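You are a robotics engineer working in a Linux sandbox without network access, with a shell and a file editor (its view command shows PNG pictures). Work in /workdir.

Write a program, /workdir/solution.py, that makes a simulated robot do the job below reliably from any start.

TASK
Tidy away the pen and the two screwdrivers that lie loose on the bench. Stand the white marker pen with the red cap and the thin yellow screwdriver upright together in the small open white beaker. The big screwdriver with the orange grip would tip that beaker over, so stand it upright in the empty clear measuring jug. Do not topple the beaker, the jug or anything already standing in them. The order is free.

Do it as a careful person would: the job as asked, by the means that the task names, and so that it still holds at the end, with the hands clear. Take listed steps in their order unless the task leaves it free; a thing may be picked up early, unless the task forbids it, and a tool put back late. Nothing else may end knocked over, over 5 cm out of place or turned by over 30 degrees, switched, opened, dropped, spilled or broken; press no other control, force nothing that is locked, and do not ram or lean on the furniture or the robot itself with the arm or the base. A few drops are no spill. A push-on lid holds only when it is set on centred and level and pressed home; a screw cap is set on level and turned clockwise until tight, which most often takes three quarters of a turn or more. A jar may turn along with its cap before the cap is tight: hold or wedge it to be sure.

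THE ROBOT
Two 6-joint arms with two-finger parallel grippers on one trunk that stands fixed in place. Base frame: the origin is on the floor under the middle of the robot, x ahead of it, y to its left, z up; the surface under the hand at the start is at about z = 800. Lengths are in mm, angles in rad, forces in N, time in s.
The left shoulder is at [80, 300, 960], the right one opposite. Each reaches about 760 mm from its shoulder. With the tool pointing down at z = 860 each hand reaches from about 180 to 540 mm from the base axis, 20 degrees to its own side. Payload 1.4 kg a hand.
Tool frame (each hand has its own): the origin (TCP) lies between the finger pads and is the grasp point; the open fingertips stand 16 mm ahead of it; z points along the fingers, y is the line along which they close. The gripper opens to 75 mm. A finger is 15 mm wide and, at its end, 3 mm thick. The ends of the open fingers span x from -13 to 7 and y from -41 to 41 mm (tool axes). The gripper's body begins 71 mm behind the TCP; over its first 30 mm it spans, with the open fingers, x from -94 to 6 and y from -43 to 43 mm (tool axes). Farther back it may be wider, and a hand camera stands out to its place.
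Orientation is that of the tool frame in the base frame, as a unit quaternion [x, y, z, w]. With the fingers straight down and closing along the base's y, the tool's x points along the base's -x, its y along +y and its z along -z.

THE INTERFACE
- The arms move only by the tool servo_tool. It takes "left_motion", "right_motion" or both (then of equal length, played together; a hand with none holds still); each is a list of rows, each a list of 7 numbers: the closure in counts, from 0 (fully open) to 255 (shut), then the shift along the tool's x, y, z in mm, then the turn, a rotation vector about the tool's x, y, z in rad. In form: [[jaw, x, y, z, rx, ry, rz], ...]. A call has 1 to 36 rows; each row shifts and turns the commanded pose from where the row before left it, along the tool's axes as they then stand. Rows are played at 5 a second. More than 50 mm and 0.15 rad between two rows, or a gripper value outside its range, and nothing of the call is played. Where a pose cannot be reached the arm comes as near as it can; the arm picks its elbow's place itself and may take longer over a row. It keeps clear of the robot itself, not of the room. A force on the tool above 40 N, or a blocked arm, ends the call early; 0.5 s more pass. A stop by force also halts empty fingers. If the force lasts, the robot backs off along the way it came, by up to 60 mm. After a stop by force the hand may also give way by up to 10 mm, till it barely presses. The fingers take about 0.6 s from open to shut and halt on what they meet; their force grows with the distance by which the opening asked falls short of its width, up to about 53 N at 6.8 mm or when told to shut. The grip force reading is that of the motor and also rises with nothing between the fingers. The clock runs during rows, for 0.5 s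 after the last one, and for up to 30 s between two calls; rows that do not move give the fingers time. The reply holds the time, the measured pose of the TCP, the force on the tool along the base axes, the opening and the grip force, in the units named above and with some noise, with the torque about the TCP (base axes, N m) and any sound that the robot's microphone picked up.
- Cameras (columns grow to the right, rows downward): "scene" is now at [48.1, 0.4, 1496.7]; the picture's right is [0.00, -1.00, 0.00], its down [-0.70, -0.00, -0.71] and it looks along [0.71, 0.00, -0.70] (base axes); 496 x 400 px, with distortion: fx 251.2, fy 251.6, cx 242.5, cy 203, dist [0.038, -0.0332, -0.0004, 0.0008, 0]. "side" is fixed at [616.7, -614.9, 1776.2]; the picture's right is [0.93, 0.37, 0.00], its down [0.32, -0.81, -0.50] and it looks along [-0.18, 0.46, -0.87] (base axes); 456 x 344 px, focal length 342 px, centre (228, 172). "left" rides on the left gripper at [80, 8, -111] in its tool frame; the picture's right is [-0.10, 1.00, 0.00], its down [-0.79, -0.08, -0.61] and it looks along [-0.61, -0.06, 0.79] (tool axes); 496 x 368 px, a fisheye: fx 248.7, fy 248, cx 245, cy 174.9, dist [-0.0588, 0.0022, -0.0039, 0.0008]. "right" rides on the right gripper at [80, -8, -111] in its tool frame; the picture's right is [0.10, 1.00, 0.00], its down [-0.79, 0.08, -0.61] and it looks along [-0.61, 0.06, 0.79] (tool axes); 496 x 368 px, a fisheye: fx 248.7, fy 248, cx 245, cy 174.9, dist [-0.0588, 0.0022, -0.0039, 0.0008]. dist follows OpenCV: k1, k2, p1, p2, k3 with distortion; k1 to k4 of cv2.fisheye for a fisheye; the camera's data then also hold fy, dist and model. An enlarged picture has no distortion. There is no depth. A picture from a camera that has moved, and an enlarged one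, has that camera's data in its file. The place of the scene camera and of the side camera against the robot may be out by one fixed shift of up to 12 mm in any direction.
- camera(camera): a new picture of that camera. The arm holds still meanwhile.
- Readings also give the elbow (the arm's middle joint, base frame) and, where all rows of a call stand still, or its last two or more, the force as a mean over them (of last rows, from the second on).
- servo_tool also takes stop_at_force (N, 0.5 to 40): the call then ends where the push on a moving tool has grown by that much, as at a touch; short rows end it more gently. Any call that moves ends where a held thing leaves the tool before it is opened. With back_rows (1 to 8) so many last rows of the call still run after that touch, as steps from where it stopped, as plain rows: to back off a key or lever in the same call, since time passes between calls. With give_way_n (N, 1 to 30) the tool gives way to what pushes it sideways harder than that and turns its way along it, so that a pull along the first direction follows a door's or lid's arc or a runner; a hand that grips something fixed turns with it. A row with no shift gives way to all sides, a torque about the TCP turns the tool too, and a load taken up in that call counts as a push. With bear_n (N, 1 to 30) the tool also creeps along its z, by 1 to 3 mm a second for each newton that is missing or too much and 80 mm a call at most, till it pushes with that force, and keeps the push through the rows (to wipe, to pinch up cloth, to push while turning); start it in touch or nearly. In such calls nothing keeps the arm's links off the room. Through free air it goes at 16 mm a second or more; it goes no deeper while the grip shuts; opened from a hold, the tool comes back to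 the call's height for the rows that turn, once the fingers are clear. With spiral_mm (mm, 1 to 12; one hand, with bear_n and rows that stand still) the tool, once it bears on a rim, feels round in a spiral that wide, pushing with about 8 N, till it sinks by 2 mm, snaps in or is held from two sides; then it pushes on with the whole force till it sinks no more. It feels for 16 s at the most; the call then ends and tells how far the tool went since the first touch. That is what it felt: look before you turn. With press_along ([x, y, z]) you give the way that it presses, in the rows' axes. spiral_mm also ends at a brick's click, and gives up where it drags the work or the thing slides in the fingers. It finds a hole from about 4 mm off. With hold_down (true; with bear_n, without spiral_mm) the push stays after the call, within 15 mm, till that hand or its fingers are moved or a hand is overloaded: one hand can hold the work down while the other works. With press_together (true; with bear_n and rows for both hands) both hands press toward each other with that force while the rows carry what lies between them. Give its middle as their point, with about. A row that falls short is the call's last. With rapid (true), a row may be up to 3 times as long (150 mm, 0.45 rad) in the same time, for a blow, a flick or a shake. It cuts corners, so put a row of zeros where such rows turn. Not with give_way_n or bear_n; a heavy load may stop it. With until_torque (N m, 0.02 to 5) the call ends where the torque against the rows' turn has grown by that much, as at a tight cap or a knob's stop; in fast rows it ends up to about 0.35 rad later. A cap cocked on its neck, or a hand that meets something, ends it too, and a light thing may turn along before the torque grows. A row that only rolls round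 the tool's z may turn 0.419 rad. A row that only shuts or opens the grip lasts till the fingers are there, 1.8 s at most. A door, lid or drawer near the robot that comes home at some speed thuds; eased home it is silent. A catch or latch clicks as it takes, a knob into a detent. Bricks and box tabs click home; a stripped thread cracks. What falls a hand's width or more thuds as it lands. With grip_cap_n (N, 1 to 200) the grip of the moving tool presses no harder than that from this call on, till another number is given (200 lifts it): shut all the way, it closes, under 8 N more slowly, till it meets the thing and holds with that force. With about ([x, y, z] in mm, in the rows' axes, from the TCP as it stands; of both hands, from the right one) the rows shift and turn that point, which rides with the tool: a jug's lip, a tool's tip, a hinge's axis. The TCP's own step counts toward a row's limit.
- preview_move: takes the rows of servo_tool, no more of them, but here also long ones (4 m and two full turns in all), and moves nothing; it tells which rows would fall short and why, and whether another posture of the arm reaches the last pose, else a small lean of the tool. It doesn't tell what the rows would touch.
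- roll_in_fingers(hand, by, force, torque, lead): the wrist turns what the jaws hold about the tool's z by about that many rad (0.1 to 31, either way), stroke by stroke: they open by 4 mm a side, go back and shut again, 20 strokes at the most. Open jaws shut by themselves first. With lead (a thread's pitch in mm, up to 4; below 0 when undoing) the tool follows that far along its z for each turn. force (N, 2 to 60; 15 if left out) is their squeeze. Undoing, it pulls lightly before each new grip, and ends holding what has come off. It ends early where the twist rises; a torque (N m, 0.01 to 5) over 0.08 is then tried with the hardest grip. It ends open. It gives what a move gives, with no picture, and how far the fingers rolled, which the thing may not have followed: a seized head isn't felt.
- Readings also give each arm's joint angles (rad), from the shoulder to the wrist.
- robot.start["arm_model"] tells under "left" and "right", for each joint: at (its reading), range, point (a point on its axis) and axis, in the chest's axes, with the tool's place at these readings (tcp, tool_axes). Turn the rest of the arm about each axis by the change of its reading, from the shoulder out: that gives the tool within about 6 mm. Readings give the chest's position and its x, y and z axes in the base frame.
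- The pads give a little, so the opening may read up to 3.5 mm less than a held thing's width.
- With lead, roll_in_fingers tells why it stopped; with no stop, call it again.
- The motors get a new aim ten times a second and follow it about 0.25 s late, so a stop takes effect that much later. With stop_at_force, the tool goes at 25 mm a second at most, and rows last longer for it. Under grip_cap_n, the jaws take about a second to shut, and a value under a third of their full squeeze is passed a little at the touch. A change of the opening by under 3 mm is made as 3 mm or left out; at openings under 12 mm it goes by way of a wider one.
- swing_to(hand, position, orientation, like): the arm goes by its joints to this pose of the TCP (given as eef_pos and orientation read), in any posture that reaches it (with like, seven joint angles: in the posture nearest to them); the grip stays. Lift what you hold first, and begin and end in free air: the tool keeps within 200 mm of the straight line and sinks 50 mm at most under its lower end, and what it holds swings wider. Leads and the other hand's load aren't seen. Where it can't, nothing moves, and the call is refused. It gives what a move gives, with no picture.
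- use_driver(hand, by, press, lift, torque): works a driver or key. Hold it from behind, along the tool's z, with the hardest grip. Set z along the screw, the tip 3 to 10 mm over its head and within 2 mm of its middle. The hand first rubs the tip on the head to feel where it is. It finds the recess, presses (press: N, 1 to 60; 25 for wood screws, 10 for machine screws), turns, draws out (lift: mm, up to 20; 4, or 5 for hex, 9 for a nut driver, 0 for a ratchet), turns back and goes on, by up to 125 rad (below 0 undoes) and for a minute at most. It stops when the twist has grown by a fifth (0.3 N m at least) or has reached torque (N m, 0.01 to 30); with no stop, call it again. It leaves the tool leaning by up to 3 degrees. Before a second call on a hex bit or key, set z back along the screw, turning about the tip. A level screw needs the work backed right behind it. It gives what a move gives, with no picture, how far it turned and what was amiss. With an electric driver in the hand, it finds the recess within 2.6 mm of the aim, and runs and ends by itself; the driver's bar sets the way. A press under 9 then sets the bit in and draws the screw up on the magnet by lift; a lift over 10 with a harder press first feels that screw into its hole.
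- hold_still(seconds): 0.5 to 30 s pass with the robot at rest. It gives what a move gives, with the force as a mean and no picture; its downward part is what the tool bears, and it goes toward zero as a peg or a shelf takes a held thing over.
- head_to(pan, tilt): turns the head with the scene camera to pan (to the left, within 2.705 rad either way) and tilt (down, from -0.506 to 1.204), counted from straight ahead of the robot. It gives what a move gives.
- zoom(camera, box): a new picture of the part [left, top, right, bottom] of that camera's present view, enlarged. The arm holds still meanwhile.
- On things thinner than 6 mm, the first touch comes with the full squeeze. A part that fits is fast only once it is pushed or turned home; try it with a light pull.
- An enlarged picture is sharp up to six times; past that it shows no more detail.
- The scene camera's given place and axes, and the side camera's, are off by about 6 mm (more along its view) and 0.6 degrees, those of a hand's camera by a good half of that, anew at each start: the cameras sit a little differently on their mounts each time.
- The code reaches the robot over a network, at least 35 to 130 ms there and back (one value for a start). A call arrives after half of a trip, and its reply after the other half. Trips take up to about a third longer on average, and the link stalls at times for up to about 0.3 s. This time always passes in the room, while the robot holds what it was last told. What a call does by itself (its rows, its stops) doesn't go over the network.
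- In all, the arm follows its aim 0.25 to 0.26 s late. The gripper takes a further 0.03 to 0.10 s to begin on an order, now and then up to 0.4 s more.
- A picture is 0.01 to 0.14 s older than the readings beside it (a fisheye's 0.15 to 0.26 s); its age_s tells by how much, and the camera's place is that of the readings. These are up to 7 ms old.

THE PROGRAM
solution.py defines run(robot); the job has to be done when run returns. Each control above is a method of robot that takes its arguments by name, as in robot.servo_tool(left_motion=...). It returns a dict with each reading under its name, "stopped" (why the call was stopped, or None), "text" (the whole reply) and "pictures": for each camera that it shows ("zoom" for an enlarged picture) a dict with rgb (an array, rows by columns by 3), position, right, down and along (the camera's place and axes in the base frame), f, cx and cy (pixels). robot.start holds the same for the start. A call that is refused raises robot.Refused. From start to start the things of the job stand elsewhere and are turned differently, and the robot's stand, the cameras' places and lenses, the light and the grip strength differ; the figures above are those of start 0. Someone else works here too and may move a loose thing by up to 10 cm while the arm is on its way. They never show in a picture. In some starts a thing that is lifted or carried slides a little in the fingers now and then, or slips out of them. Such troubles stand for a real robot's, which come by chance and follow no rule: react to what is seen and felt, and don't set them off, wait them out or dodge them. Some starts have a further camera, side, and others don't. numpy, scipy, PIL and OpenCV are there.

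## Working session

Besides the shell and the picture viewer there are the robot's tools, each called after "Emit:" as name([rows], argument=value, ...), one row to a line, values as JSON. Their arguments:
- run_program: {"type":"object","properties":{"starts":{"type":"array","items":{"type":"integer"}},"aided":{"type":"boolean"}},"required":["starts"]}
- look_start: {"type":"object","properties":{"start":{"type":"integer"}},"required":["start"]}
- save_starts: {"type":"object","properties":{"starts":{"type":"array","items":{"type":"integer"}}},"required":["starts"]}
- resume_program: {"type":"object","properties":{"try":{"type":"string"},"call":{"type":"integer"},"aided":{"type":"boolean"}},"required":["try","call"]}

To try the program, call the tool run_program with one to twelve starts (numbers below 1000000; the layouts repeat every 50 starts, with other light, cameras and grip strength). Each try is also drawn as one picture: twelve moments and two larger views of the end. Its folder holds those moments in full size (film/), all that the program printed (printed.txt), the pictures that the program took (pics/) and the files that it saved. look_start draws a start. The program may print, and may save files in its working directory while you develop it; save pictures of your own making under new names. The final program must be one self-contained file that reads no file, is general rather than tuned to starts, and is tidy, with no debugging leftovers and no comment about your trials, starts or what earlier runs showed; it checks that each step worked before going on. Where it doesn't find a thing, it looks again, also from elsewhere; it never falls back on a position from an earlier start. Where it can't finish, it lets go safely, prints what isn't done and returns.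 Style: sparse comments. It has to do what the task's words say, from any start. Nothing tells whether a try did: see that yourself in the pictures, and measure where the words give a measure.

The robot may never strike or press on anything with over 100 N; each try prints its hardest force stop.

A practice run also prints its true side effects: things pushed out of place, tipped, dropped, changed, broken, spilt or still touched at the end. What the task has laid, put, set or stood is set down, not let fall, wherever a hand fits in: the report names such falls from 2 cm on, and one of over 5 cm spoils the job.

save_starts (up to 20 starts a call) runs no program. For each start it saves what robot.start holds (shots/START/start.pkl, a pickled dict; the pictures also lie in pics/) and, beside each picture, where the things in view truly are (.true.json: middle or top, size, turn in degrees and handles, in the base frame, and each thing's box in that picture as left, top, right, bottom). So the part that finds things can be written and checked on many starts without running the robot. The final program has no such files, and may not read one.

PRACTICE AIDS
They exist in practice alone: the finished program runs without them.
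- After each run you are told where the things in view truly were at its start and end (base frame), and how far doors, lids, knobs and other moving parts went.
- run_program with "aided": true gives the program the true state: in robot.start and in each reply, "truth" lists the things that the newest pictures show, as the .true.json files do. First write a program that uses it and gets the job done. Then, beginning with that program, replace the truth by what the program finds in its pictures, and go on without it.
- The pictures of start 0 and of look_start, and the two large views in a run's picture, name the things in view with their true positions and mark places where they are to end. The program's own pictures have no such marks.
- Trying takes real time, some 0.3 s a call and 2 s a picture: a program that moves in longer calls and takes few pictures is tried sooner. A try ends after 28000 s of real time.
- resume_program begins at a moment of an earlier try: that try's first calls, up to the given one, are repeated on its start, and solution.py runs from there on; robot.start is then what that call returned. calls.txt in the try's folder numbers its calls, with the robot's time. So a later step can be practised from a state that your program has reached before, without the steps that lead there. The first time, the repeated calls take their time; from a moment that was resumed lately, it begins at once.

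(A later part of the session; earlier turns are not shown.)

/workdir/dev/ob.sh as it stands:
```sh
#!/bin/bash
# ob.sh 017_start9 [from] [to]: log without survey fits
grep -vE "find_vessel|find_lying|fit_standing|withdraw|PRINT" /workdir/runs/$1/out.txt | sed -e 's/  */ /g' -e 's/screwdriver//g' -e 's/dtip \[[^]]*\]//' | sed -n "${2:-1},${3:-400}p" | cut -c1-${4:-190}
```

Emit:
run_program(starts=[17,18,19,20,22,23,24,25,26,27,28,29], aided=true)

```text
start 17: the program ran to its end; ended at 379 s after 332 calls; force stops 0; side effects: none; picture: runs/019_start17/film.png
truly, at the start (base frame, mm): marker pen middle [507.0, 252.0, 809.0], turned -69.0 degrees; concentrate beaker middle [464.0, 71.0, 834.0], turned -171.0 degrees; precision driver middle [395.0, 253.0, 805.0], turned -138.0 degrees; cross screwdriver middle [520.0, -317.0, 815.0], turned 83.0 degrees; measuring jug middle [436.0, -86.0, 872.0], turned 89.0 degrees; meter probe middle [622.0, -288.0, 805.0], turned -90.0 degrees; meter probe middle [652.0, -288.0, 805.0], turned -90.0 degrees; probe lead middle [622.0, -145.0, 815.0]; servo motor middle [645.0, 435.0, 813.0], turned -55.0 degrees; lithium cell middle [680.0, -380.0, 812.0], turned -90.0 degrees; probe lead middle [693.0, -249.0, 809.0]; lithium cell middle [680.0, -414.0, 812.0], turned -90.0 degrees; cell tray middle [680.0, -415.0, 805.0], turned -90.0 degrees; multimeter dial middle [677.0, -150.0, 839.0], turned to 0.0 degrees (shut 0.0, open 120.0); lithium cell middle [680.0, -448.0, 812.0], turned -90.0 degrees; multimeter middle [689.0, -150.0, 820.0], turned -90.0 degrees
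truly, at the end (base frame, mm): marker pen middle [468.0, 58.0, 872.0], turned -79.0 degrees; concentrate beaker middle [465.0, 70.0, 834.0], turned -171.0 degrees; precision driver middle [453.0, 68.0, 863.0], turned 17.0 degrees; cross screwdriver middle [461.0, -111.0, 904.0], turned 151.0 degrees; measuring jug middle [437.0, -86.0, 872.0], turned 89.0 degrees
truly, parts that move: multimeter dial turns from 0 (shut) to 120 (open) degrees: 0 at the start, 0 to 0 on the way, 0 at the end; left robot wheel turns from 0 (shut) to 360 (open) degrees: -0 at the start, -0 to -0 on the way, -0 at the end; vice screw turns from 0 (shut) to 1800 (open) degrees: 0 at the start, 0 to 0 on the way, 0 at the end; vice jaw slides from 0 (shut) to 30 (open) mm: 0 at the start, 0 to 0 on the way, 0 at the end; test motor disc turns from 0 (shut) to 360 (open) degrees: -0 at the start, -0 to -0 on the way, -0 at the end
Setback: the marker pen is not between the fingers.
Done: the pen and the thin screwdriver stand in the beaker, the big screwdriver in the jug.

start 18: the program ran to its end; ended at 489 s after 433 calls; force stops 0; side effects: none; picture: runs/019_start18/film.png
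truly, at the start (base frame, mm): marker pen middle [485.0, 276.0, 809.0], turned 135.0 degrees; concentrate beaker middle [365.0, 74.0, 834.0], turned -148.0 degrees; precision driver middle [388.0, 262.0, 805.0], turned 99.0 degrees; cross screwdriver middle [374.0, -370.0, 815.0], turned 158.0 degrees; measuring jug middle [430.0, -198.0, 872.0], turned -146.0 degrees; meter probe middle [572.0, -338.0, 805.0], turned -90.0 degrees; meter probe middle [602.0, -338.0, 805.0], turned -90.0 degrees; probe lead middle [572.0, -195.0, 815.0]; probe lead middle [643.0, -299.0, 809.0]; multimeter dial middle [627.0, -200.0, 839.0], turned to 0.0 degrees (shut 0.0, open 120.0); multimeter middle [639.0, -200.0, 820.0], turned -90.0 degrees; lithium cell middle [630.0, -430.0, 812.0], turned -90.0 degrees; lithium cell middle [630.0, -464.0, 812.0], turned -90.0 degrees; cell tray middle [630.0, -465.0, 805.0], turned -90.0 degrees; servo motor middle [595.0, 385.0, 813.0], turned -55.0 degrees; test motor disc middle [730.0, -335.0, 846.0], turned to -0.0 degrees (shut 0.0, open 360.0)
truly, at the end (base frame, mm): marker pen middle [374.0, 65.0, 871.0], turned -122.0 degrees; concentrate beaker middle [370.0, 69.0, 834.0], turned -147.0 degrees; precision driver middle [367.0, 82.0, 863.0], turned -109.0 degrees; cross screwdriver middle [450.0, -253.0, 904.0], turned 150.0 degrees; measuring jug middle [413.0, -249.0, 872.0], turned -149.0 degrees; screen cloth middle [427.0, 853.0, 801.0], its own corners [[311.0, 962.0, 801.0], [317.0, 744.0, 802.0], [537.0, 749.0, 801.0], [531.0, 967.0, 801.0]], 100% lying open
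truly, parts that move: multimeter dial turns from 0 (shut) to 120 (open) degrees: 0 at the start, 0 to 0 on the way, 0 at the end; test motor disc turns from 0 (shut) to 360 (open) degrees: -0 at the start, -0 to -0 on the way, -0 at the end; vice jaw slides from 0 (shut) to 30 (open) mm: 0 at the start, 0 to 0 on the way, 0 at the end; vice screw turns from 0 (shut) to 1800 (open) degrees: 0 at the start, 0 to 0 on the way, 0 at the end; left robot wheel turns from 0 (shut) to 360 (open) degrees: -0 at the start, -0 to -0 on the way, -0 at the end; robot power switch slides from 0 (shut) to 8 (open) mm: -0 at the start, -0 to -0 on the way, -0 at the end
Done: the pen and the thin screwdriver stand in the beaker, the big screwdriver in the jug.

start 19: the program ran to its end; ended at 499 s after 425 calls; force stops 0; side effects: none; picture: runs/019_start19/film.png
truly, at the start (base frame, mm): marker pen middle [543.0, 258.0, 809.0], turned -151.0 degrees; concentrate beaker middle [473.0, 57.0, 834.0], turned 22.0 degrees; precision driver middle [473.0, 350.0, 805.0], turned 4.0 degrees; cross screwdriver middle [504.0, -303.0, 815.0], turned -56.0 degrees; measuring jug middle [481.0, -97.0, 872.0], turned -13.0 degrees; meter probe middle [672.0, -338.0, 805.0], turned -90.0 degrees; probe lead middle [672.0, -195.0, 815.0]; meter probe middle [702.0, -338.0, 805.0], turned -90.0 degrees; servo motor middle [695.0, 385.0, 813.0], turned -55.0 degrees; multimeter dial middle [727.0, -200.0, 839.0], turned to 0.0 degrees (shut 0.0, open 120.0); probe lead middle [743.0, -299.0, 809.0]; multimeter middle [739.0, -200.0, 820.0], turned -90.0 degrees; vice screw middle [720.0, 451.0, 822.0], turned to 0.0 degrees (shut 0.0, open 1800.0); lithium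 cell middle [730.0, -430.0, 812.0], turned -90.0 degrees; lithium cell middle [730.0, -464.0, 812.0], turned -90.0 degrees; cell tray middle [730.0, -465.0, 805.0], turned -90.0 degrees
truly, at the end (base frame, mm): marker pen middle [478.0, 53.0, 871.0], turned 170.0 degrees; concentrate beaker middle [473.0, 57.0, 834.0], turned 22.0 degrees; precision driver middle [469.0, 69.0, 864.0], turned -102.0 degrees; cross screwdriver middle [489.0, -105.0, 904.0], turned 157.0 degrees; measuring jug middle [481.0, -97.0, 872.0], turned -13.0 degrees
truly, parts that move: multimeter dial turns from 0 (shut) to 120 (open) degrees: 0 at the start, 0 to 0 on the way, 0 at the end; vice screw turns from 0 (shut) to 1800 (open) degrees: 0 at the start, 0 to 0 on the way, 0 at the end; left robot wheel turns from 0 (shut) to 360 (open) degrees: -0 at the start, -0 to -0 on the way, -0 at the end; vice jaw slides from 0 (shut) to 30 (open) mm: 0 at the start, 0 to 0 on the way, 0 at the end; robot power switch slides from 0 (shut) to 8 (open) mm: -0 at the start, -0 to -0 on the way, -0 at the end; test motor disc turns from 0 (shut) to 360 (open) degrees: -0 at the start, -0 to -0 on the way, -0 at the end
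Setback: the marker pen is not where it was.
Done: the pen and the thin screwdriver stand in the beaker, the big screwdriver in the jug.

start 20: the program ran to its end; ended at 345 s after 290 calls; force stops 0; side effects: none; picture: runs/019_start20/film.png
truly, at the start (base frame, mm): marker pen middle [519.0, 409.0, 809.0], turned -87.0 degrees; concentrate beaker middle [472.0, 132.0, 834.0], turned -50.0 degrees; precision driver middle [449.0, 374.0, 805.0], turned -88.0 degrees; cross screwdriver middle [410.0, -313.0, 815.0], turned 112.0 degrees; measuring jug middle [491.0, -42.0, 872.0], turned -53.0 degrees; meter probe middle [622.0, -288.0, 805.0], turned -90.0 degrees; meter probe middle [652.0, -288.0, 805.0], turned -90.0 degrees; probe lead middle [622.0, -145.0, 815.0]; lithium cell middle [680.0, -380.0, 812.0], turned -90.0 degrees; probe lead middle [693.0, -249.0, 809.0]; lithium cell middle [680.0, -414.0, 812.0], turned -90.0 degrees; cell tray middle [680.0, -415.0, 805.0], turned -90.0 degrees; multimeter dial middle [677.0, -150.0, 839.0], turned to 0.0 degrees (shut 0.0, open 120.0); lithium cell middle [680.0, -448.0, 812.0], turned -90.0 degrees; multimeter middle [689.0, -150.0, 820.0], turned -90.0 degrees; board brush middle [670.0, -515.0, 817.0], turned -10.0 degrees
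truly, at the end (base frame, mm): marker pen middle [477.0, 132.0, 871.0], turned -45.0 degrees; concentrate beaker middle [472.0, 132.0, 834.0], turned -50.0 degrees; precision driver middle [462.0, 139.0, 863.0], turned -54.0 degrees; cross screwdriver middle [509.0, -31.0, 905.0], turned -179.0 degrees; measuring jug middle [491.0, -42.0, 872.0], turned -53.0 degrees
truly, parts that move: multimeter dial turns from 0 (shut) to 120 (open) degrees: 0 at the start, 0 to 0 on the way, 0 at the end; vice screw turns from 0 (shut) to 1800 (open) degrees: 0 at the start, 0 to 0 on the way, 0 at the end; vice jaw slides from 0 (shut) to 30 (open) mm: 0 at the start, 0 to 0 on the way, 0 at the end; left robot wheel turns from 0 (shut) to 360 (open) degrees: -0 at the start, -0 to -0 on the way, -0 at the end; robot power switch slides from 0 (shut) to 8 (open) mm: -0 at the start, -0 to -0 on the way, -0 at the end
Setback: the thin screwdriver is not where it was.
Done: the pen and the thin screwdriver stand in the beaker, the big screwdriver in the jug.

start 22: the program ran to its end; ended at 462 s after 418 calls; force stops 0; side effects: none; picture: runs/019_start22/film.png
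truly, at the start (base frame, mm): marker pen middle [510.0, 186.0, 809.0], turned 21.0 degrees; concentrate beaker middle [526.0, 73.0, 834.0], turned -121.0 degrees; precision driver middle [414.0, 282.0, 805.0], turned -92.0 degrees; cross screwdriver middle [498.0, -320.0, 815.0], turned -98.0 degrees; measuring jug middle [510.0, -60.0, 872.0], turned -90.0 degrees; meter probe middle [622.0, -288.0, 805.0], turned -90.0 degrees; meter probe middle [652.0, -288.0, 805.0], turned -90.0 degrees; probe lead middle [622.0, -145.0, 815.0]; servo motor middle [645.0, 435.0, 813.0], turned -55.0 degrees; lithium cell middle [680.0, -380.0, 812.0], turned -90.0 degrees; probe lead middle [693.0, -249.0, 809.0]; lithium cell middle [680.0, -414.0, 812.0], turned -90.0 degrees; cell tray middle [680.0, -415.0, 805.0], turned -90.0 degrees; multimeter dial middle [677.0, -150.0, 839.0], turned to 0.0 degrees (shut 0.0, open 120.0); lithium cell middle [680.0, -448.0, 812.0], turned -90.0 degrees; multimeter middle [689.0, -150.0, 820.0], turned -90.0 degrees
truly, at the end (base frame, mm): marker pen middle [536.0, 68.0, 871.0], turned -81.0 degrees; concentrate beaker middle [530.0, 71.0, 834.0], turned -121.0 degrees; precision driver middle [523.0, 82.0, 863.0], turned -83.0 degrees; cross screwdriver middle [537.0, -46.0, 904.0], turned -173.0 degrees; measuring jug middle [511.0, -59.0, 872.0], turned -90.0 degrees
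truly, parts that move: multimeter dial turns from 0 (shut) to 120 (open) degrees: 0 at the start, 0 to 0 on the way, 0 at the end; left robot wheel turns from 0 (shut) to 360 (open) degrees: -0 at the start, -0 to -0 on the way, -0 at the end; vice screw turns from 0 (shut) to 1800 (open) degrees: 0 at the start, 0 to 0 on the way, 0 at the end; vice jaw slides from 0 (shut) to 30 (open) mm: 0 at the start, 0 to 0 on the way, 0 at the end; robot power switch slides from 0 (shut) to 8 (open) mm: -0 at the start, -0 to -0 on the way, -0 at the end; test motor disc turns from 0 (shut) to 360 (open) degrees: -0 at the start, -0 to -0 on the way, -0 at the end
Setback: the right arm was held up: stopped in row 6 (right hand): the held thing left the tool; the commanded pose is now the measured one.
Done: the pen and the thin screwdriver stand in the beaker, the big screwdriver in the jug.

start 23: the program ran to its end; ended at 592 s after 486 calls; force stops 0; side effects: none; picture: runs/019_start23/film.png
truly, at the start (base frame, mm): marker pen middle [532.0, 253.0, 809.0], turned 137.0 degrees; concentrate beaker middle [414.0, 83.0, 834.0], turned -133.0 degrees; precision driver middle [527.0, 155.0, 805.0], turned -3.0 degrees; cross screwdriver middle [507.0, -444.0, 815.0], turned 133.0 degrees; measuring jug middle [473.0, -108.0, 872.0], turned -25.0 degrees; meter probe middle [622.0, -338.0, 805.0], turned -90.0 degrees; probe lead middle [622.0, -195.0, 815.0]; meter probe middle [652.0, -338.0, 805.0], turned -90.0 degrees; servo motor middle [645.0, 385.0, 813.0], turned -55.0 degrees; multimeter dial middle [677.0, -200.0, 839.0], turned to 0.0 degrees (shut 0.0, open 120.0); probe lead middle [693.0, -299.0, 809.0]; multimeter middle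 [689.0, -200.0, 820.0], turned -90.0 degrees; lithium cell middle [680.0, -430.0, 812.0], turned -90.0 degrees; vice screw middle [670.0, 451.0, 822.0], turned to 0.0 degrees (shut 0.0, open 1800.0); lithium cell middle [680.0, -464.0, 812.0], turned -90.0 degrees; cell tray middle [680.0, -465.0, 805.0], turned -90.0 degrees
truly, at the end (base frame, mm): marker pen middle [434.0, 77.0, 871.0], turned -94.0 degrees; concentrate beaker middle [426.0, 78.0, 834.0], turned -133.0 degrees; precision driver middle [419.0, 88.0, 863.0], turned -73.0 degrees; cross screwdriver middle [483.0, -115.0, 904.0], turned 156.0 degrees; measuring jug middle [473.0, -108.0, 872.0], turned -25.0 degrees; screen cloth middle [477.0, 853.0, 801.0], its own corners [[361.0, 962.0, 801.0], [367.0, 744.0, 802.0], [587.0, 749.0, 801.0], [581.0, 967.0, 801.0]], 100% lying open
truly, parts that move: multimeter dial turns from 0 (shut) to 120 (open) degrees: 0 at the start, 0 to 0 on the way, 0 at the end; vice screw turns from 0 (shut) to 1800 (open) degrees: 0 at the start, 0 to 0 on the way, 0 at the end; test motor disc turns from 0 (shut) to 360 (open) degrees: -0 at the start, -0 to -0 on the way, -0 at the end; left robot wheel turns from 0 (shut) to 360 (open) degrees: -0 at the start, -0 to -0 on the way, -0 at the end; vice jaw slides from 0 (shut) to 30 (open) mm: 0 at the start, 0 to 0 on the way, 0 at the end; robot power switch slides from 0 (shut) to 8 (open) mm: -0 at the start, -0 to -0 on the way, -0 at the end
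Done: the pen and the thin screwdriver stand in the beaker, the big screwdriver in the jug.

start 24: the program ran to its end; ended at 1242 s after 1198 calls; force stops 0; side effects: concentrate beaker tipped; concentrate beaker was pushed out of place; picture: runs/019_start24/film.png
truly, at the start (base frame, mm): marker pen middle [443.0, 121.0, 809.0], turned 171.0 degrees; concentrate beaker middle [446.0, 31.0, 834.0], turned -52.0 degrees; precision driver middle [340.0, 314.0, 805.0], turned -46.0 degrees; cross screwdriver middle [354.0, -470.0, 815.0], turned 127.0 degrees; measuring jug middle [381.0, -156.0, 872.0], turned 73.0 degrees; probe lead middle [572.0, -245.0, 815.0]; meter probe middle [572.0, -388.0, 805.0], turned -90.0 degrees; servo motor middle [595.0, 335.0, 813.0], turned -55.0 degrees; meter probe middle [602.0, -388.0, 805.0], turned -90.0 degrees; multimeter dial middle [627.0, -250.0, 839.0], turned to 0.0 degrees (shut 0.0, open 120.0); vice screw middle [620.0, 401.0, 822.0], turned to 0.0 degrees (shut 0.0, open 1800.0); multimeter middle [639.0, -250.0, 820.0], turned -90.0 degrees; probe lead middle [643.0, -349.0, 809.0]; vice jaw middle [620.0, 443.0, 826.0], slid to 0.0 (shut 0.0, open 30.0); relay middle [665.0, 335.0, 809.0], turned -80.0 degrees; board vice middle [620.0, 470.0, 820.0], turned -90.0 degrees
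truly, at the end (base frame, mm): marker pen middle [453.0, -10.0, 810.0], turned -70.0 degrees; concentrate beaker middle [437.0, 43.0, 822.0], turned 8.0 degrees; precision driver middle [369.0, 321.0, 805.0], turned -47.0 degrees; cross screwdriver middle [402.0, -186.0, 904.0], turned 162.0 degrees; measuring jug middle [381.0, -156.0, 872.0], turned 73.0 degrees; screen cloth middle [427.0, 803.0, 801.0], its own corners [[311.0, 912.0, 801.0], [317.0, 694.0, 802.0], [537.0, 699.0, 801.0], [531.0, 917.0, 801.0]], 100% lying open; board brush middle [620.0, -615.0, 817.0], turned -10.0 degrees
truly, parts that move: multimeter dial turns from 0 (shut) to 120 (open) degrees: 0 at the start, 0 to 0 on the way, 0 at the end; vice screw turns from 0 (shut) to 1800 (open) degrees: 0 at the start, 0 to 0 on the way, 0 at the end; vice jaw slides from 0 (shut) to 30 (open) mm: 0 at the start, 0 to 0 on the way, 0 at the end; test motor disc turns from 0 (shut) to 360 (open) degrees: -0 at the start, -0 to -0 on the way, -0 at the end; left robot wheel turns from 0 (shut) to 360 (open) degrees: -0 at the start, -0 to -0 on the way, -0 at the end; robot power switch slides from 0 (shut) to 8 (open) mm: -0 at the start, -0 to -0 on the way, -0 at the end
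Setback: the thin screwdriver met something on its way into the beaker.
Setback: the thin screwdriver met something on its way into the beaker.
Setback: the thin screwdriver met something on its way into the beaker.
Setback: the thin screwdriver met something on its way into the beaker.
Setback: the thin screwdriver is not seen well at the beaker.
Not done: the marker pen is not seen standing in the beaker.
Not done: the thin screwdriver is not seen standing in the beaker.

start 25: the program ran to its end; ended at 478 s after 421 calls; force stops 0; side effects: none; picture: runs/019_start25/film.png
truly, at the start (base frame, mm): marker pen middle [567.0, 387.0, 809.0], turned 103.0 degrees; concentrate beaker middle [635.0, 85.0, 834.0], turned 175.0 degrees; precision driver middle [443.0, 339.0, 805.0], turned 46.0 degrees; cross screwdriver middle [536.0, -367.0, 815.0], turned 12.0 degrees; measuring jug middle [477.0, -64.0, 872.0], turned -90.0 degrees; meter probe middle [672.0, -288.0, 805.0], turned -90.0 degrees; meter probe middle [702.0, -288.0, 805.0], turned -90.0 degrees; probe lead middle [672.0, -145.0, 815.0]; lithium cell middle [730.0, -380.0, 812.0], turned -90.0 degrees; probe lead middle [743.0, -249.0, 809.0]; lithium cell middle [730.0, -414.0, 812.0], turned -90.0 degrees; cell tray middle [730.0, -415.0, 805.0], turned -90.0 degrees; multimeter dial middle [727.0, -150.0, 839.0], turned to 0.0 degrees (shut 0.0, open 120.0); lithium cell middle [730.0, -448.0, 812.0], turned -90.0 degrees; multimeter middle [739.0, -150.0, 820.0], turned -90.0 degrees; board brush middle [720.0, -515.0, 817.0], turned -10.0 degrees
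truly, at the end (base frame, mm): marker pen middle [644.0, 83.0, 871.0], turned -120.0 degrees; concentrate beaker middle [637.0, 84.0, 834.0], turned 175.0 degrees; precision driver middle [632.0, 95.0, 863.0], turned -82.0 degrees; cross screwdriver middle [501.0, -63.0, 904.0], turned 153.0 degrees; measuring jug middle [478.0, -65.0, 872.0], turned -87.0 degrees
truly, parts that move: multimeter dial turns from 0 (shut) to 120 (open) degrees: 0 at the start, 0 to 0 on the way, 0 at the end; vice screw turns from 0 (shut) to 1800 (open) degrees: 0 at the start, 0 to 0 on the way, 0 at the end; vice jaw slides from 0 (shut) to 30 (open) mm: 0 at the start, 0 to 0 on the way, 0 at the end; left robot wheel turns from 0 (shut) to 360 (open) degrees: -0 at the start, -0 to -0 on the way, -0 at the end; robot power switch slides from 0 (shut) to 8 (open) mm: -0 at the start, -0 to -0 on the way, -0 at the end; test motor disc turns from 0 (shut) to 360 (open) degrees: -0 at the start, -0 to -0 on the way, -0 at the end
Setback: the fingers missed the marker pen.
Done: the pen and the thin screwdriver stand in the beaker, the big screwdriver in the jug.

start 26: the program ran to its end; ended at 407 s after 343 calls; force stops 0; side effects: none; picture: runs/019_start26/film.png
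truly, at the start (base frame, mm): marker pen middle [605.0, 225.0, 809.0], turned -71.0 degrees; concentrate beaker middle [589.0, 54.0, 834.0], turned -80.0 degrees; precision driver middle [473.0, 391.0, 805.0], turned 33.0 degrees; cross screwdriver middle [449.0, -301.0, 815.0], turned 120.0 degrees; measuring jug middle [499.0, -85.0, 872.0], turned -177.0 degrees; meter probe middle [672.0, -288.0, 805.0], turned -90.0 degrees; meter probe middle [702.0, -288.0, 805.0], turned -90.0 degrees; probe lead middle [672.0, -145.0, 815.0]; servo motor middle [695.0, 435.0, 813.0], turned -55.0 degrees; lithium cell middle [730.0, -380.0, 812.0], turned -90.0 degrees; probe lead middle [743.0, -249.0, 809.0]; lithium cell middle [730.0, -414.0, 812.0], turned -90.0 degrees; cell tray middle [730.0, -415.0, 805.0], turned -90.0 degrees; multimeter dial middle [727.0, -150.0, 839.0], turned to 0.0 degrees (shut 0.0, open 120.0); lithium cell middle [730.0, -448.0, 812.0], turned -90.0 degrees; multimeter middle [739.0, -150.0, 820.0], turned -90.0 degrees
truly, at the end (base frame, mm): marker pen middle [590.0, 44.0, 871.0], turned 13.0 degrees; concentrate beaker middle [591.0, 52.0, 834.0], turned -82.0 degrees; precision driver middle [588.0, 64.0, 863.0], turned -51.0 degrees; cross screwdriver middle [533.0, -62.0, 905.0], turned -114.0 degrees; measuring jug middle [499.0, -85.0, 872.0], turned -177.0 degrees
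truly, parts that move: multimeter dial turns from 0 (shut) to 120 (open) degrees: 0 at the start, 0 to 0 on the way, 0 at the end; left robot wheel turns from 0 (shut) to 360 (open) degrees: -0 at the start, -0 to -0 on the way, -0 at the end; vice screw turns from 0 (shut) to 1800 (open) degrees: 0 at the start, 0 to 0 on the way, 0 at the end; robot power switch slides from 0 (shut) to 8 (open) mm: -0 at the start, -0 to -0 on the way, -0 at the end; vice jaw slides from 0 (shut) to 30 (open) mm: 0 at the start, 0 to 0 on the way, 0 at the end; test motor disc turns from 0 (shut) to 360 (open) degrees: -0 at the start, -0 to -0 on the way, -0 at the end
Setback: the marker pen is not where it was.
Done: the pen and the thin screwdriver stand in the beaker, the big screwdriver in the jug.

start 27: the program ran to its end; ended at 386 s after 339 calls; force stops 0; side effects: none; picture: runs/019_start27/film.png
truly, at the start (base frame, mm): marker pen middle [615.0, 317.0, 809.0], turned -100.0 degrees; concentrate beaker middle [639.0, -7.0, 834.0], turned -34.0 degrees; precision driver middle [460.0, 193.0, 805.0], turned -20.0 degrees; cross screwdriver middle [525.0, -333.0, 815.0], turned -71.0 degrees; measuring jug middle [493.0, -47.0, 872.0], turned -68.0 degrees; meter probe middle [672.0, -288.0, 805.0], turned -90.0 degrees; meter probe middle [702.0, -288.0, 805.0], turned -90.0 degrees; probe lead middle [672.0, -145.0, 815.0]; servo motor middle [695.0, 435.0, 813.0], turned -55.0 degrees; lithium cell middle [730.0, -380.0, 812.0], turned -90.0 degrees; probe lead middle [743.0, -249.0, 809.0]; lithium cell middle [730.0, -414.0, 812.0], turned -90.0 degrees; cell tray middle [730.0, -415.0, 805.0], turned -90.0 degrees; multimeter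 dial middle [727.0, -150.0, 839.0], turned to 0.0 degrees (shut 0.0, open 120.0); lithium cell middle [730.0, -448.0, 812.0], turned -90.0 degrees; multimeter middle [739.0, -150.0, 820.0], turned -90.0 degrees
truly, at the end (base frame, mm): marker pen middle [645.0, -12.0, 871.0], turned -88.0 degrees; concentrate beaker middle [641.0, -8.0, 834.0], turned -34.0 degrees; precision driver middle [634.0, 2.0, 863.0], turned -83.0 degrees; cross screwdriver middle [517.0, -36.0, 905.0], turned -173.0 degrees; measuring jug middle [493.0, -47.0, 872.0], turned -68.0 degrees
truly, parts that move: multimeter dial turns from 0 (shut) to 120 (open) degrees: 0 at the start, 0 to 0 on the way, 0 at the end; left robot wheel turns from 0 (shut) to 360 (open) degrees: -0 at the start, -0 to -0 on the way, -0 at the end; vice screw turns from 0 (shut) to 1800 (open) degrees: 0 at the start, 0 to 0 on the way, 0 at the end; robot power switch slides from 0 (shut) to 8 (open) mm: -0 at the start, -0 to -0 on the way, -0 at the end; test motor disc turns from 0 (shut) to 360 (open) degrees: -0 at the start, -0 to -0 on the way, -0 at the end
Setback: the thin screwdriver is not where it was.
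Done: the pen and the thin screwdriver stand in the beaker, the big screwdriver in the jug.

start 28: the program ran to its end; ended at 380 s after 331 calls; force stops 0; side effects: none; picture: runs/019_start28/film.png
truly, at the start (base frame, mm): marker pen middle [474.0, 253.0, 809.0], turned 2.0 degrees; concentrate beaker middle [532.0, 119.0, 834.0], turned 172.0 degrees; precision driver middle [338.0, 251.0, 805.0], turned -138.0 degrees; cross screwdriver middle [403.0, -379.0, 815.0], turned -158.0 degrees; measuring jug middle [421.0, -96.0, 872.0], turned -53.0 degrees; meter probe middle [572.0, -338.0, 805.0], turned -90.0 degrees; probe lead middle [572.0, -195.0, 815.0]; meter probe middle [602.0, -338.0, 805.0], turned -90.0 degrees; servo motor middle [595.0, 385.0, 813.0], turned -55.0 degrees; multimeter dial middle [627.0, -200.0, 839.0], turned to 0.0 degrees (shut 0.0, open 120.0); probe lead middle [643.0, -299.0, 809.0]; multimeter middle [639.0, -200.0, 820.0], turned -90.0 degrees; lithium cell middle [630.0, -430.0, 812.0], turned -90.0 degrees; vice screw middle [620.0, 451.0, 822.0], turned to 0.0 degrees (shut 0.0, open 1800.0); relay middle [665.0, 385.0, 809.0], turned -80.0 degrees; lithium cell middle [630.0, -464.0, 812.0], turned -90.0 degrees
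truly, at the end (base frame, mm): marker pen middle [540.0, 116.0, 871.0], turned -69.0 degrees; concentrate beaker middle [536.0, 118.0, 834.0], turned 171.0 degrees; precision driver middle [530.0, 131.0, 868.0], turned -78.0 degrees; cross screwdriver middle [438.0, -68.0, 904.0], turned -135.0 degrees; measuring jug middle [423.0, -92.0, 872.0], turned -54.0 degrees; screen cloth middle [427.0, 853.0, 801.0], its own corners [[311.0, 962.0, 801.0], [317.0, 744.0, 802.0], [537.0, 749.0, 801.0], [531.0, 967.0, 801.0]], 100% lying open; vice jaw middle [620.0, 493.0, 826.0], slid to 0.0 (shut 0.0, open 30.0)
truly, parts that move: multimeter dial turns from 0 (shut) to 120 (open) degrees: 0 at the start, 0 to 0 on the way, 0 at the end; vice screw turns from 0 (shut) to 1800 (open) degrees: 0 at the start, 0 to 0 on the way, 0 at the end; test motor disc turns from 0 (shut) to 360 (open) degrees: -0 at the start, -0 to -0 on the way, -0 at the end; left robot wheel turns from 0 (shut) to 360 (open) degrees: -0 at the start, -0 to -0 on the way, -0 at the end; vice jaw slides from 0 (shut) to 30 (open) mm: 0 at the start, 0 to 0 on the way, 0 at the end; robot power switch slides from 0 (shut) to 8 (open) mm: -0 at the start, -0 to -0 on the way, -0 at the end; wake key slides from 0 (shut) to 0 (open) mm: -0 at the start, -0 to -0 on the way, -0 at the end
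Done: the pen and the thin screwdriver stand in the beaker, the big screwdriver in the jug.

start 29: the program ran to its end; ended at 374 s after 312 calls; force stops 0; side effects: none; picture: runs/019_start29/film.png
truly, at the start (base frame, mm): marker pen middle [498.0, 287.0, 809.0], turned -81.0 degrees; concentrate beaker middle [489.0, 169.0, 834.0], turned 20.0 degrees; precision driver middle [382.0, 358.0, 805.0], turned 106.0 degrees; cross screwdriver middle [484.0, -243.0, 815.0], turned 128.0 degrees; measuring jug middle [522.0, 0.0, 872.0], turned -106.0 degrees; meter probe middle [622.0, -338.0, 805.0], turned -90.0 degrees; probe lead middle [622.0, -195.0, 815.0]; meter probe middle [652.0, -338.0, 805.0], turned -90.0 degrees; multimeter dial middle [677.0, -200.0, 839.0], turned to 0.0 degrees (shut 0.0, open 120.0); probe lead middle [693.0, -299.0, 809.0]; multimeter middle [689.0, -200.0, 820.0], turned -90.0 degrees; lithium cell middle [680.0, -430.0, 812.0], turned -90.0 degrees; lithium cell middle [680.0, -464.0, 812.0], turned -90.0 degrees; cell tray middle [680.0, -465.0, 805.0], turned -90.0 degrees; screen cloth middle [477.0, 853.0, 801.0], its own corners [[361.0, 962.0, 801.0], [367.0, 744.0, 802.0], [587.0, 749.0, 801.0], [581.0, 967.0, 801.0]], 100% lying open; lithium cell middle [680.0, -498.0, 812.0], turned -90.0 degrees
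truly, at the end (base frame, mm): marker pen middle [499.0, 166.0, 871.0], turned -87.0 degrees; concentrate beaker middle [493.0, 168.0, 834.0], turned 20.0 degrees; precision driver middle [485.0, 179.0, 863.0], turned -81.0 degrees; cross screwdriver middle [489.0, 20.0, 905.0], turned -150.0 degrees; measuring jug middle [461.0, -10.0, 872.0], turned -107.0 degrees; screen cloth middle [477.0, 853.0, 801.0], its own corners [[361.0, 962.0, 801.0], [367.0, 744.0, 802.0], [587.0, 749.0, 801.0], [581.0, 967.0, 801.0]], 100% lying open
truly, parts that move: multimeter dial turns from 0 (shut) to 120 (open) degrees: 0 at the start, 0 to 0 on the way, 0 at the end; test motor disc turns from 0 (shut) to 360 (open) degrees: -0 at the start, -0 to -0 on the way, -0 at the end; vice screw turns from 0 (shut) to 1800 (open) degrees: 0 at the start, 0 to 0 on the way, 0 at the end; vice jaw slides from 0 (shut) to 30 (open) mm: 0 at the start, 0 to 0 on the way, 0 at the end; left robot wheel turns from 0 (shut) to 360 (open) degrees: -0 at the start, -0 to -0 on the way, -0 at the end; robot power switch slides from 0 (shut) to 8 (open) mm: -0 at the start, -0 to -0 on the way, -0 at the end
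Done: the pen and the thin screwdriver stand in the beaker, the big screwdriver in the jug.
```

```bash
cd /workdir/dev; ./ob.sh 019_start24 1 150 180 | grep -vE "aim_camera|set_opening"
```

```text
[ 13.4 #15] survey left ['marker pen', 'thin ', 'big '] shift [0. 0. 0.] (4.7s)
[ 13.4 #15] choose_grasp marker pen right turned=False slant 26 cost 0.24 later 1.10 lay None (1.4s)
[ 34.7 #21] come_over marker pen q 0.87 d [-3. 20.8 15.2] ang 4.0 err [-6.8 29.7 15.2] #9
[ 37.8 #25] come_over marker pen q 0.84 d [0.7 2. 0.5] ang 1.3 err [-6.2 31.4 15.7] #10
[ 39.1 #26] come_over (2.8s)
[ 43.8 #31] descend height 4.1 off [0.9 1.7 4.1] lag [ 0.3 -0.6 -6.1] (0.0s)
[ 44.6 #33] pick marker pen q 0.94 d [-0.5 -3.2 -2.8] ang 0.4 err [-6.7 28.2 15.7] #11
[ 49.1 #37] see_in_hand marker pen q 0.94 d [ 2. 1.7 -0. ] ang 0.7 err [-6.5 27.3 16.5] #12
[ 49.1 #37] pick pinch 107.7 at [ 0. -1.9 12. ] axis [-0.9, 0.01, -0.44] w 19.0 (0.3s)
[ 71.5 #48] see_in_hand marker pen q 0.70 d [0.5 0.2 1.9] ang 0.1 err [ 6.3 11.8 6.1] #14
[ 71.5 #49] check_vessel beaker q 0.97 d [-0.8 0.1 0. ] at [440.3 60.9 800. ] err [-5.7 29.9] #15
[ 71.5 #51] locate marker pen q 0.62 d [-2.7 21.2 -6. ] ang 11.9 relerr [ 2.2 -0.1 -2.7] tip [-15.1 -34.2 97.3] ax [0.21, 0.17] views 2 #17
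[ 73.7 #52] bring_over_vessel pinch 105.8 droop 10.0 cost 1.97 spot [0. 4. 3.] axis [0.0, 0.09, 1.0] way [0.0, -0.06, 1.0] z [-0.1, 0.88, -0.47] shift [0.2 0.4 0. ] (1.5s)
[ 73.7 #53] check_vessel beaker q 0.91 d [ 0.8 -0.4 0. ] at [443.8 39.2 800. ] err [-2.2 8.2] #18
[ 73.7 #55] locate marker pen q 0.63 d [ 0.2 -2.7 -4.5] ang 1.3 relerr [ 1.7 0.5 -2.8] tip [ 1.9 -7.1 84.1] ax [-0.0, 0.1] views 2 #20
[ 74.8 #57] check_vessel beaker q 0.94 d [-0.4 0.4 0. ] at [443.2 42.3 800. ] err [-2.8 11.3] #21
[ 74.8 #59] locate marker pen q 0.60 d [ 0.4 0.1 -0.1] ang 0.5 relerr [ 1.9 -0. -2.5] tip [ 1.4 -1.3 85.3] ax [-0.01, 0.09] views 2 #23
[ 74.8 #59] steer 83 views 2 droop 14.6 (0.6s)
[ 80.1 #64] descend height 34.6 off [-0.1 -1.4 34.6] lag [-1.2 0.4 -5.7] (0.0s)
[ 80.1 #65] check_vessel beaker q 0.86 d [1.2 1. 0. ] at [444. 43.2 800. ] err [-2. 12.2] #24
[ 80.1 #67] locate marker pen q 0.73 d [-0.8 -0.7 0.3] ang 0.0 relerr [-1.1 -0.4 -2.7] tip [ 0.5 2.2 38. ] ax [-0.02, 0.08] views 2 #26
[ 80.1 #67] steer 36 views 2 droop 14.3 (0.4s)
[ 82.6 #69] descend height 7.1 off [ 0.2 -1. 7.1] lag [-1.9 1.8 -4.9] (0.0s)
[ 82.6 #70] check_vessel beaker q 0.79 d [-1.1 -1.9 0. ] at [443.7 42. 800. ] err [-2.3 11. ] #27
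[ 82.6 #72] locate marker pen q 0.78 d [-1.6 -0.8 1.6] ang 0.0 relerr [-1.3 0.8 -1.9] tip [ 2.4 5.5 11.8] ax [-0.03, 0.08] views 2 #29
[ 82.6 #72] steer 7 views 2 droop 12.7 (0.4s)
[ 85.4 #75] descend height -0.6 off [ 0.3 0.8 -0.6] lag [-1.9 0.7 -6.6] (0.0s)
[ 85.4 #76] check_vessel beaker q 0.73 d [-0. -0.1 0. ] at [445.3 42.8 800. ] err [-1.7 10.8] #30
[ 85.4 #78] locate marker pen q 0.82 d [-1.1 0.1 0.7] ang 0.0 relerr [-1.6 1.9 -1.5] tip [2.2 6.7 3.2] ax [-0.03, 0.08] views 2 #32
[ 85.4 #78] lower_in (1.8s)
[ 87.4 #79] stand (3.3s)
[ 110.0 #92] survey left ['thin ', 'big '] shift [0. 0. 0.] (3.5s)
[ 110.0 #92] choose_grasp thin  left turned=False slant 12 cost 0.00 later 3.85 lay None (13.9s)
[ 132.8 #95] come_over thin  q 0.98 d [ 14.7 -20.7 6.4] ang 1.9 err [ 6.3 -7.9 6.8] #42
[ 134.8 #98] come_over thin  q 0.95 d [-0.3 -0.2 -3.3] ang 0.1 err [ 5.9 -8.1 3.5] #43
[ 136.0 #99] come_over (14.6s)
[ 141.9 #106] descend height -0.0 off [ 0.6 0.1 -0. ] lag [-2. -1.7 -8.5] (0.0s)
[ 142.7 #108] pick thin  q 0.95 d [-2.1 3.7 -1.4] ang 0.1 err [ 3.8 -4.4 2.1] #44
[ 146.9 #112] see_in_hand thin  q 0.84 d [ 1.3 1. -0. ] ang 1.2 err [ 3.5 -5.4 2.8] #45
[ 146.9 #112] pick pinch 100.3 at [ 0. -1.7 13.2] axis [-0.98, 0.02, -0.21] w 10.6 (0.2s)
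[ 171.1 #120] see_in_hand thin  q 0.87 d [ 0.7 -0.3 2.1] ang 1.1 err [ 1.4 -4.4 9.6] #47
[ 171.1 #121] check_vessel beaker q 0.88 d [ 0.5 -0.3 0. ] at [459.4 20.6 800. ] err [ 12.4 -11.4] #48
[ 171.1 #123] locate thin  q 0.80 d [ 11.5 -11.2 -2.8] ang 6.6 relerr [ 0.1 -0.4 3.5] tip [15.3 36.8 98.4] ax [0.14, -0.24] views 2 #50
[ 177.8 #126] bring_over_vessel pinch 98.2 droop 6.8 cost 5.08 spot [-6.9 -4. 3. ] axis [0.1, -0.14, 0.98] way [-0.04, -0.02, 1.0] z [0.08, -0.97, -0.24] shift [ 3.6 -8.9 0. ] (2.2
[ 177.8 #127] check_vessel beaker q 0.88 d [-0.3 0.1 0. ] at [447.6 32. 800. ] err [ 0.6 -0. ] #53
[ 177.8 #129] locate thin  q 0.82 d [ 4.1 -3.5 3.6] ang 1.5 relerr [-0.1 -1.3 5.2] tip [ -4.6 -11.3 106.5] ax [0.1, -0.11] views 2 #55
[ 181.0 #133] check_vessel beaker q 0.83 d [-0.6 -0.8 0. ] at [442.8 34.7 800. ] err [-4.2 2.7] #56
[ 181.0 #135] locate thin  q 0.83 d [ 0.3 0.1 -1.6] ang 0.8 relerr [ 1.4 -0.4 2.9] tip [-10.1 -4.1 84.6] ax [0.13, -0.14] views 2 #58
[ 181.0 #135] steer 83 views 2 droop 4.8 (0.7s)
[ 186.1 #140] descend height 43.6 off [ 4.8 -2.9 43.6] lag [ -6.9 1.8 -19.3] (0.0s)
[ 188.7 #141] lower_in SETBACK the thin  met something on its way into the beaker
[ 197.1 #150] see_in_hand thin  q 0.69 d [ 0.2 0. -0.3] ang 0.2 err [ 2.2 -3.7 8.5] #60
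[ 197.1 #151] check_vessel beaker q 0.88 d [0.5 0.8 0. ] at [443.1 35.4 800. ] err [-3.9 3.4] #61
[ 197.1 #153] locate thin  q 0.83 d [-6.3 3. -1. ] ang 7.0 relerr [-1.1 -0.2 4.5] tip [-12.6 52.4 102.6] ax [0.12, -0.26] views 2 #63
[ 204.9 #156] bring_over_vessel pinch 98.5 droop 5.0 cost 4.94 spot [-6.9 -4. 3. ] axis [0.1, -0.14, 0.98] way [-0.04, -0.02, 1.0] z [0.08, -0.97, -0.24] shift [ 5.5 -8.6 0. ] (3.7
[ 204.9 #157] check_vessel beaker q 0.86 d [0. 0.1 0. ] at [449.4 32.5 800. ] err [2.4 0.5] #66
[ 204.9 #159] locate thin  q 0.82 d [ 5.6 -2.8 1.8] ang 1.8 relerr [-0. -1.8 4.3] tip [-3.9 -9.9 98.5] ax [0.09, -0.11] views 2 #68
[ 209.3 #165] check_vessel beaker q 0.86 d [-0.3 -0.5 0. ] at [443.5 34.7 800. ] err [-3.5 2.7] #69
[ 209.3 #167] locate thin  q 0.82 d [-0.2 0.4 -1.1] ang 0.9 relerr [-0.3 -0.9 3.1] tip [-12.3 -3.1 85.9] ax [0.12, -0.15] views 2 #71
[ 211.5 #170] check_vessel beaker q 0.85 d [1.3 0.6 0. ] at [445. 34.9 800. ] err [-2. 2.9] #72
[ 211.5 #172] locate thin  q 0.82 d [ 1.5 0.3 -1.2] ang 0.2 relerr [-0.5 -1.1 2.3] tip [-10.4 -6.9 83.9] ax [0.11, -0.14] views 2 #74
[ 211.5 #172] steer 83 views 2 droop 5.5 (1.0s)
[ 218.1 #179] descend height 41.5 off [ 4.7 -5.2 41.5] lag [ -5.7 4.7 -20.6] (0.0s)
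[ 220.7 #180] lower_in SETBACK the thin  met something on its way into the beaker
[ 231.3 #189] see_in_hand thin  q 0.69 d [-0.4 0. 0.3] ang 0.3 err [ 1.6 -4.4 9.4] #76
[ 231.3 #190] check_vessel beaker q 0.87 d [-0.9 -0.3 0. ] at [442.5 34.3 800. ] err [-4.5 2.3] #77
[ 231.3 #192] locate thin  q 0.86 d [-4.7 3.1 -2.9] ang 7.3 relerr [-0.1 0.2 3.4] tip [-11.3 51.9 100.6] ax [0.14, -0.24] views 2 #79
[ 237.9 #195] bring_over_vessel pinch 98.2 droop 6.9 cost 4.07 spot [-9.5 -5.5 3. ] axis [0.14, -0.11, 0.98] way [0.06, -0.06, 1.0] z [0.07, -0.97, -0.22] shift [ 3.2 -9.6 0. ] (2.
[ 237.9 #196] check_vessel beaker q 0.88 d [-0.1 0.2 0. ] at [447.1 31.4 800. ] err [ 0.1 -0.6] #82
[ 237.9 #198] locate thin  q 0.75 d [ 0.6 -4.6 7.1] ang 3.2 relerr [-2.7 -1.4 6.9] tip [ 2. -17.6 106.9] ax [0.08, -0.09] views 2 #84
[ 241.8 #203] check_vessel beaker q 0.83 d [-0.3 -1.3 0. ] at [446.3 34.8 800. ] err [-0.7 2.8] #85
[ 241.8 #205] locate thin  q 0.78 d [ 2. -1.4 -5.5] ang 1.6 relerr [ 1. -0.9 2.4] tip [ -5.9 -10. 80.5] ax [0.18, -0.12] views 2 #87
[ 245.6 #210] check_vessel beaker q 0.86 d [0.7 1.3 0. ] at [445. 37.5 800. ] err [-2. 5.5] #88
[ 245.6 #212] locate thin  q 0.81 d [ 3.6 2.4 -1.3] ang 1.1 relerr [ 1.4 -1.5 1.4] tip [-4.9 -9.8 84.4] ax [0.18, -0.12] views 2 #90
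[ 245.6 #212] steer 83 views 2 droop 6.7 (0.9s)
[ 251.5 #218] descend height 41.1 off [ 6.4 -4.2 41.1] lag [ -6.9 2.9 -20.5] (0.0s)
[ 254.1 #219] lower_in SETBACK the thin  met something on its way into the beaker
[ 254.1 #219] stand SETBACK the thin  met something on its way into the beaker
[ 272.8 #226] see_in_hand thin  q 0.77 d [ 1.2 -1.4 -0. ] ang 1.6 err [ 3.6 -4.3 2.4] #91
[ 279.6 #234] descend height 0.3 off [0.6 0.2 0.3] lag [ 0.1 -2.2 -9.7] (0.0s)
[ 281.9 #236] lay (0.3s)
[ 298.8 #249] survey left ['thin ', 'big '] shift [0. 0. 0.] (1.8s)
[ 298.8 #249] choose_grasp thin  left turned=False slant 26 cost 0.03 later 4.58 lay None (8.0s)
[ 314.8 #253] come_over thin  q 0.97 d [ 14.9 -17.1 10. ] ang 3.1 err [ 6.4 -3.3 10.4] #103
[ 317.3 #257] come_over thin  q 0.94 d [ 0.6 -0.9 1.2] ang 0.2 err [ 7.1 -4.2 11.6] #104
[ 318.2 #258] come_over (8.3s)
[ 325.7 #267] descend height -4.9 off [ 0.5 -0.2 -4.9] lag [-0.3 -1.1 -9.9] (0.0s)
[ 326.4 #269] pick thin  q 0.96 d [-3.3 2.2 1.9] ang 0.2 err [ 3.8 -2. 8.7] #105
[ 330.6 #273] see_in_hand thin  q 0.74 d [ 1.9 0.9 -0. ] ang 0.4 err [ 4.6 -4. 8.7] #106
[ 330.6 #273] pick pinch 102.3 at [ 0. -2.1 10.8] axis [-0.9, 0.01, -0.44] w 10.6 (0.1s)
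[ 355.1 #281] see_in_hand thin  q 0.78 d [ 0.5 -0.2 2.5] ang 1.3 err [ 2.2 -2.4 8.1] #108
[ 355.1 #282] check_vessel beaker q 0.87 d [-0.3 0.5 0. ] at [460.5 24.1 800. ] err [13.5 -7.9] #109
[ 355.1 #284] locate thin  q 0.71 d [14.7 -9.6 -2.6] ang 7.3 relerr [ 1.8 -0. 2.2] tip [13.7 39.6 98.2] ax [0.11, -0.18] views 2 #111
[ 361.6 #287] bring_over_vessel pinch 99.7 droop 6.6 cost 3.71 spot [-9.5 -5.5 3. ] axis [0.14, -0.11, 0.98] way [0.06, -0.06, 1.0] z [0.04, -0.89, -0.45] shift [ 1.8 -7.5 0. ] (2.
[ 361.6 #288] check_vessel beaker q 0.87 d [ 0.6 -0. 0. ] at [446.3 33.7 800. ] err [-0.7 1.7] #114
[ 361.6 #290] locate thin  q 0.75 d [ 2.5 -2.9 2.2] ang 1.4 relerr [ 1.2 -1.3 3.4] tip [ -0.2 -17. 104.7] ax [0.11, -0.1] views 2 #116
[ 366.3 #296] check_vessel beaker q 0.86 d [-0.7 -0.1 0. ] at [443.2 36.6 800. ] err [-3.8 4.6] #117
[ 366.3 #298] locate thin  q 0.78 d [-1.4 -0.9 -1.3] ang 0.6 relerr [ 0.5 -1.4 3.2] tip [ -5.4 -10.2 85. ] ax [0.15, -0.13] views 2 #119
[ 366.3 #298] steer 83 views 2 droop 5.7 (0.7s)
[ 370.6 #302] descend height 36.1 off [ 2.3 -2.7 36.1] lag [ 2. 1.6 -5. ] (0.0s)
[ 370.6 #303] check_vessel beaker q 0.81 d [ 0.5 -0.9 0. ] at [445.1 36.6 800. ] err [-1.9 4.6] #120
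[ 370.6 #305] locate thin  q 0.80 d [-0.8 -0.6 0.7] ang 0.0 relerr [ 0.3 -0.8 3.2] tip [-9.7 -6.5 40. ] ax [0.16, -0.13] views 2 #122
[ 370.6 #305] steer 36 views 2 droop 5.0 (0.3s)
[ 374.4 #309] descend height 34.9 off [ 7.1 -6.6 34.9] lag [ -4.9 7.5 -29.1] (0.0s)
[ 377.5 #310] lower_in SETBACK the thin  met something on its way into the beaker
[ 385.0 #319] see_in_hand thin  q 0.76 d [ 0.4 -0. 0.6] ang 0.7 err [ 1.7 -0.8 7.3] #124
[ 385.0 #320] check_vessel beaker q 0.87 d [0. 0.6 0. ] at [445.9 37.8 800. ] err [-1.1 5.8] #125
[ 385.0 #322] locate thin  q 0.77 d [-0.5 2.9 -1.2] ang 6.5 relerr [ 0.2 -0.5 3. ] tip [-12.1 42.7 103.3] ax [0.21, -0.21] views 2 #127
[ 391.8 #325] bring_over_vessel pinch 99.0 droop 5.2 cost 3.74 spot [-4. -6.9 3. ] axis [0.06, -0.09, 0.99] way [-0.02, -0.04, 1.0] z [-0.12, -0.89, -0.43] shift [ 2. -6. 0.] (2.1s
[ 391.8 #326] check_vessel beaker q 0.85 d [0.5 0. 0. ] at [447. 34.9 800. ] err [-0. 2.9] #130
[ 391.8 #328] locate thin  q 0.79 d [-0.9 -1.3 -0.2] ang 1.1 relerr [-0.9 -1.8 5.5] tip [ -6.2 -9.9 100.5] ax [0.04, -0.11] views 2 #132
[ 393.1 #330] check_vessel beaker q 0.83 d [-2. -1.3 0. ] at [445.8 34.9 800. ] err [-1.2 2.9] #133
[ 393.1 #332] locate thin  q 0.78 d [-2. -1.2 -1.1] ang 0.1 relerr [0. 0.5 4.2] tip [ -6. -10.8 84.1] ax [0.06, -0.1] views 2 #135
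[ 393.1 #332] steer 83 views 2 droop 6.6 (0.6s)
[ 397.2 #336] descend height 34.1 off [-1.1 -1.4 34.1] lag [ 0.6 0.2 -4.8] (0.0s)
```

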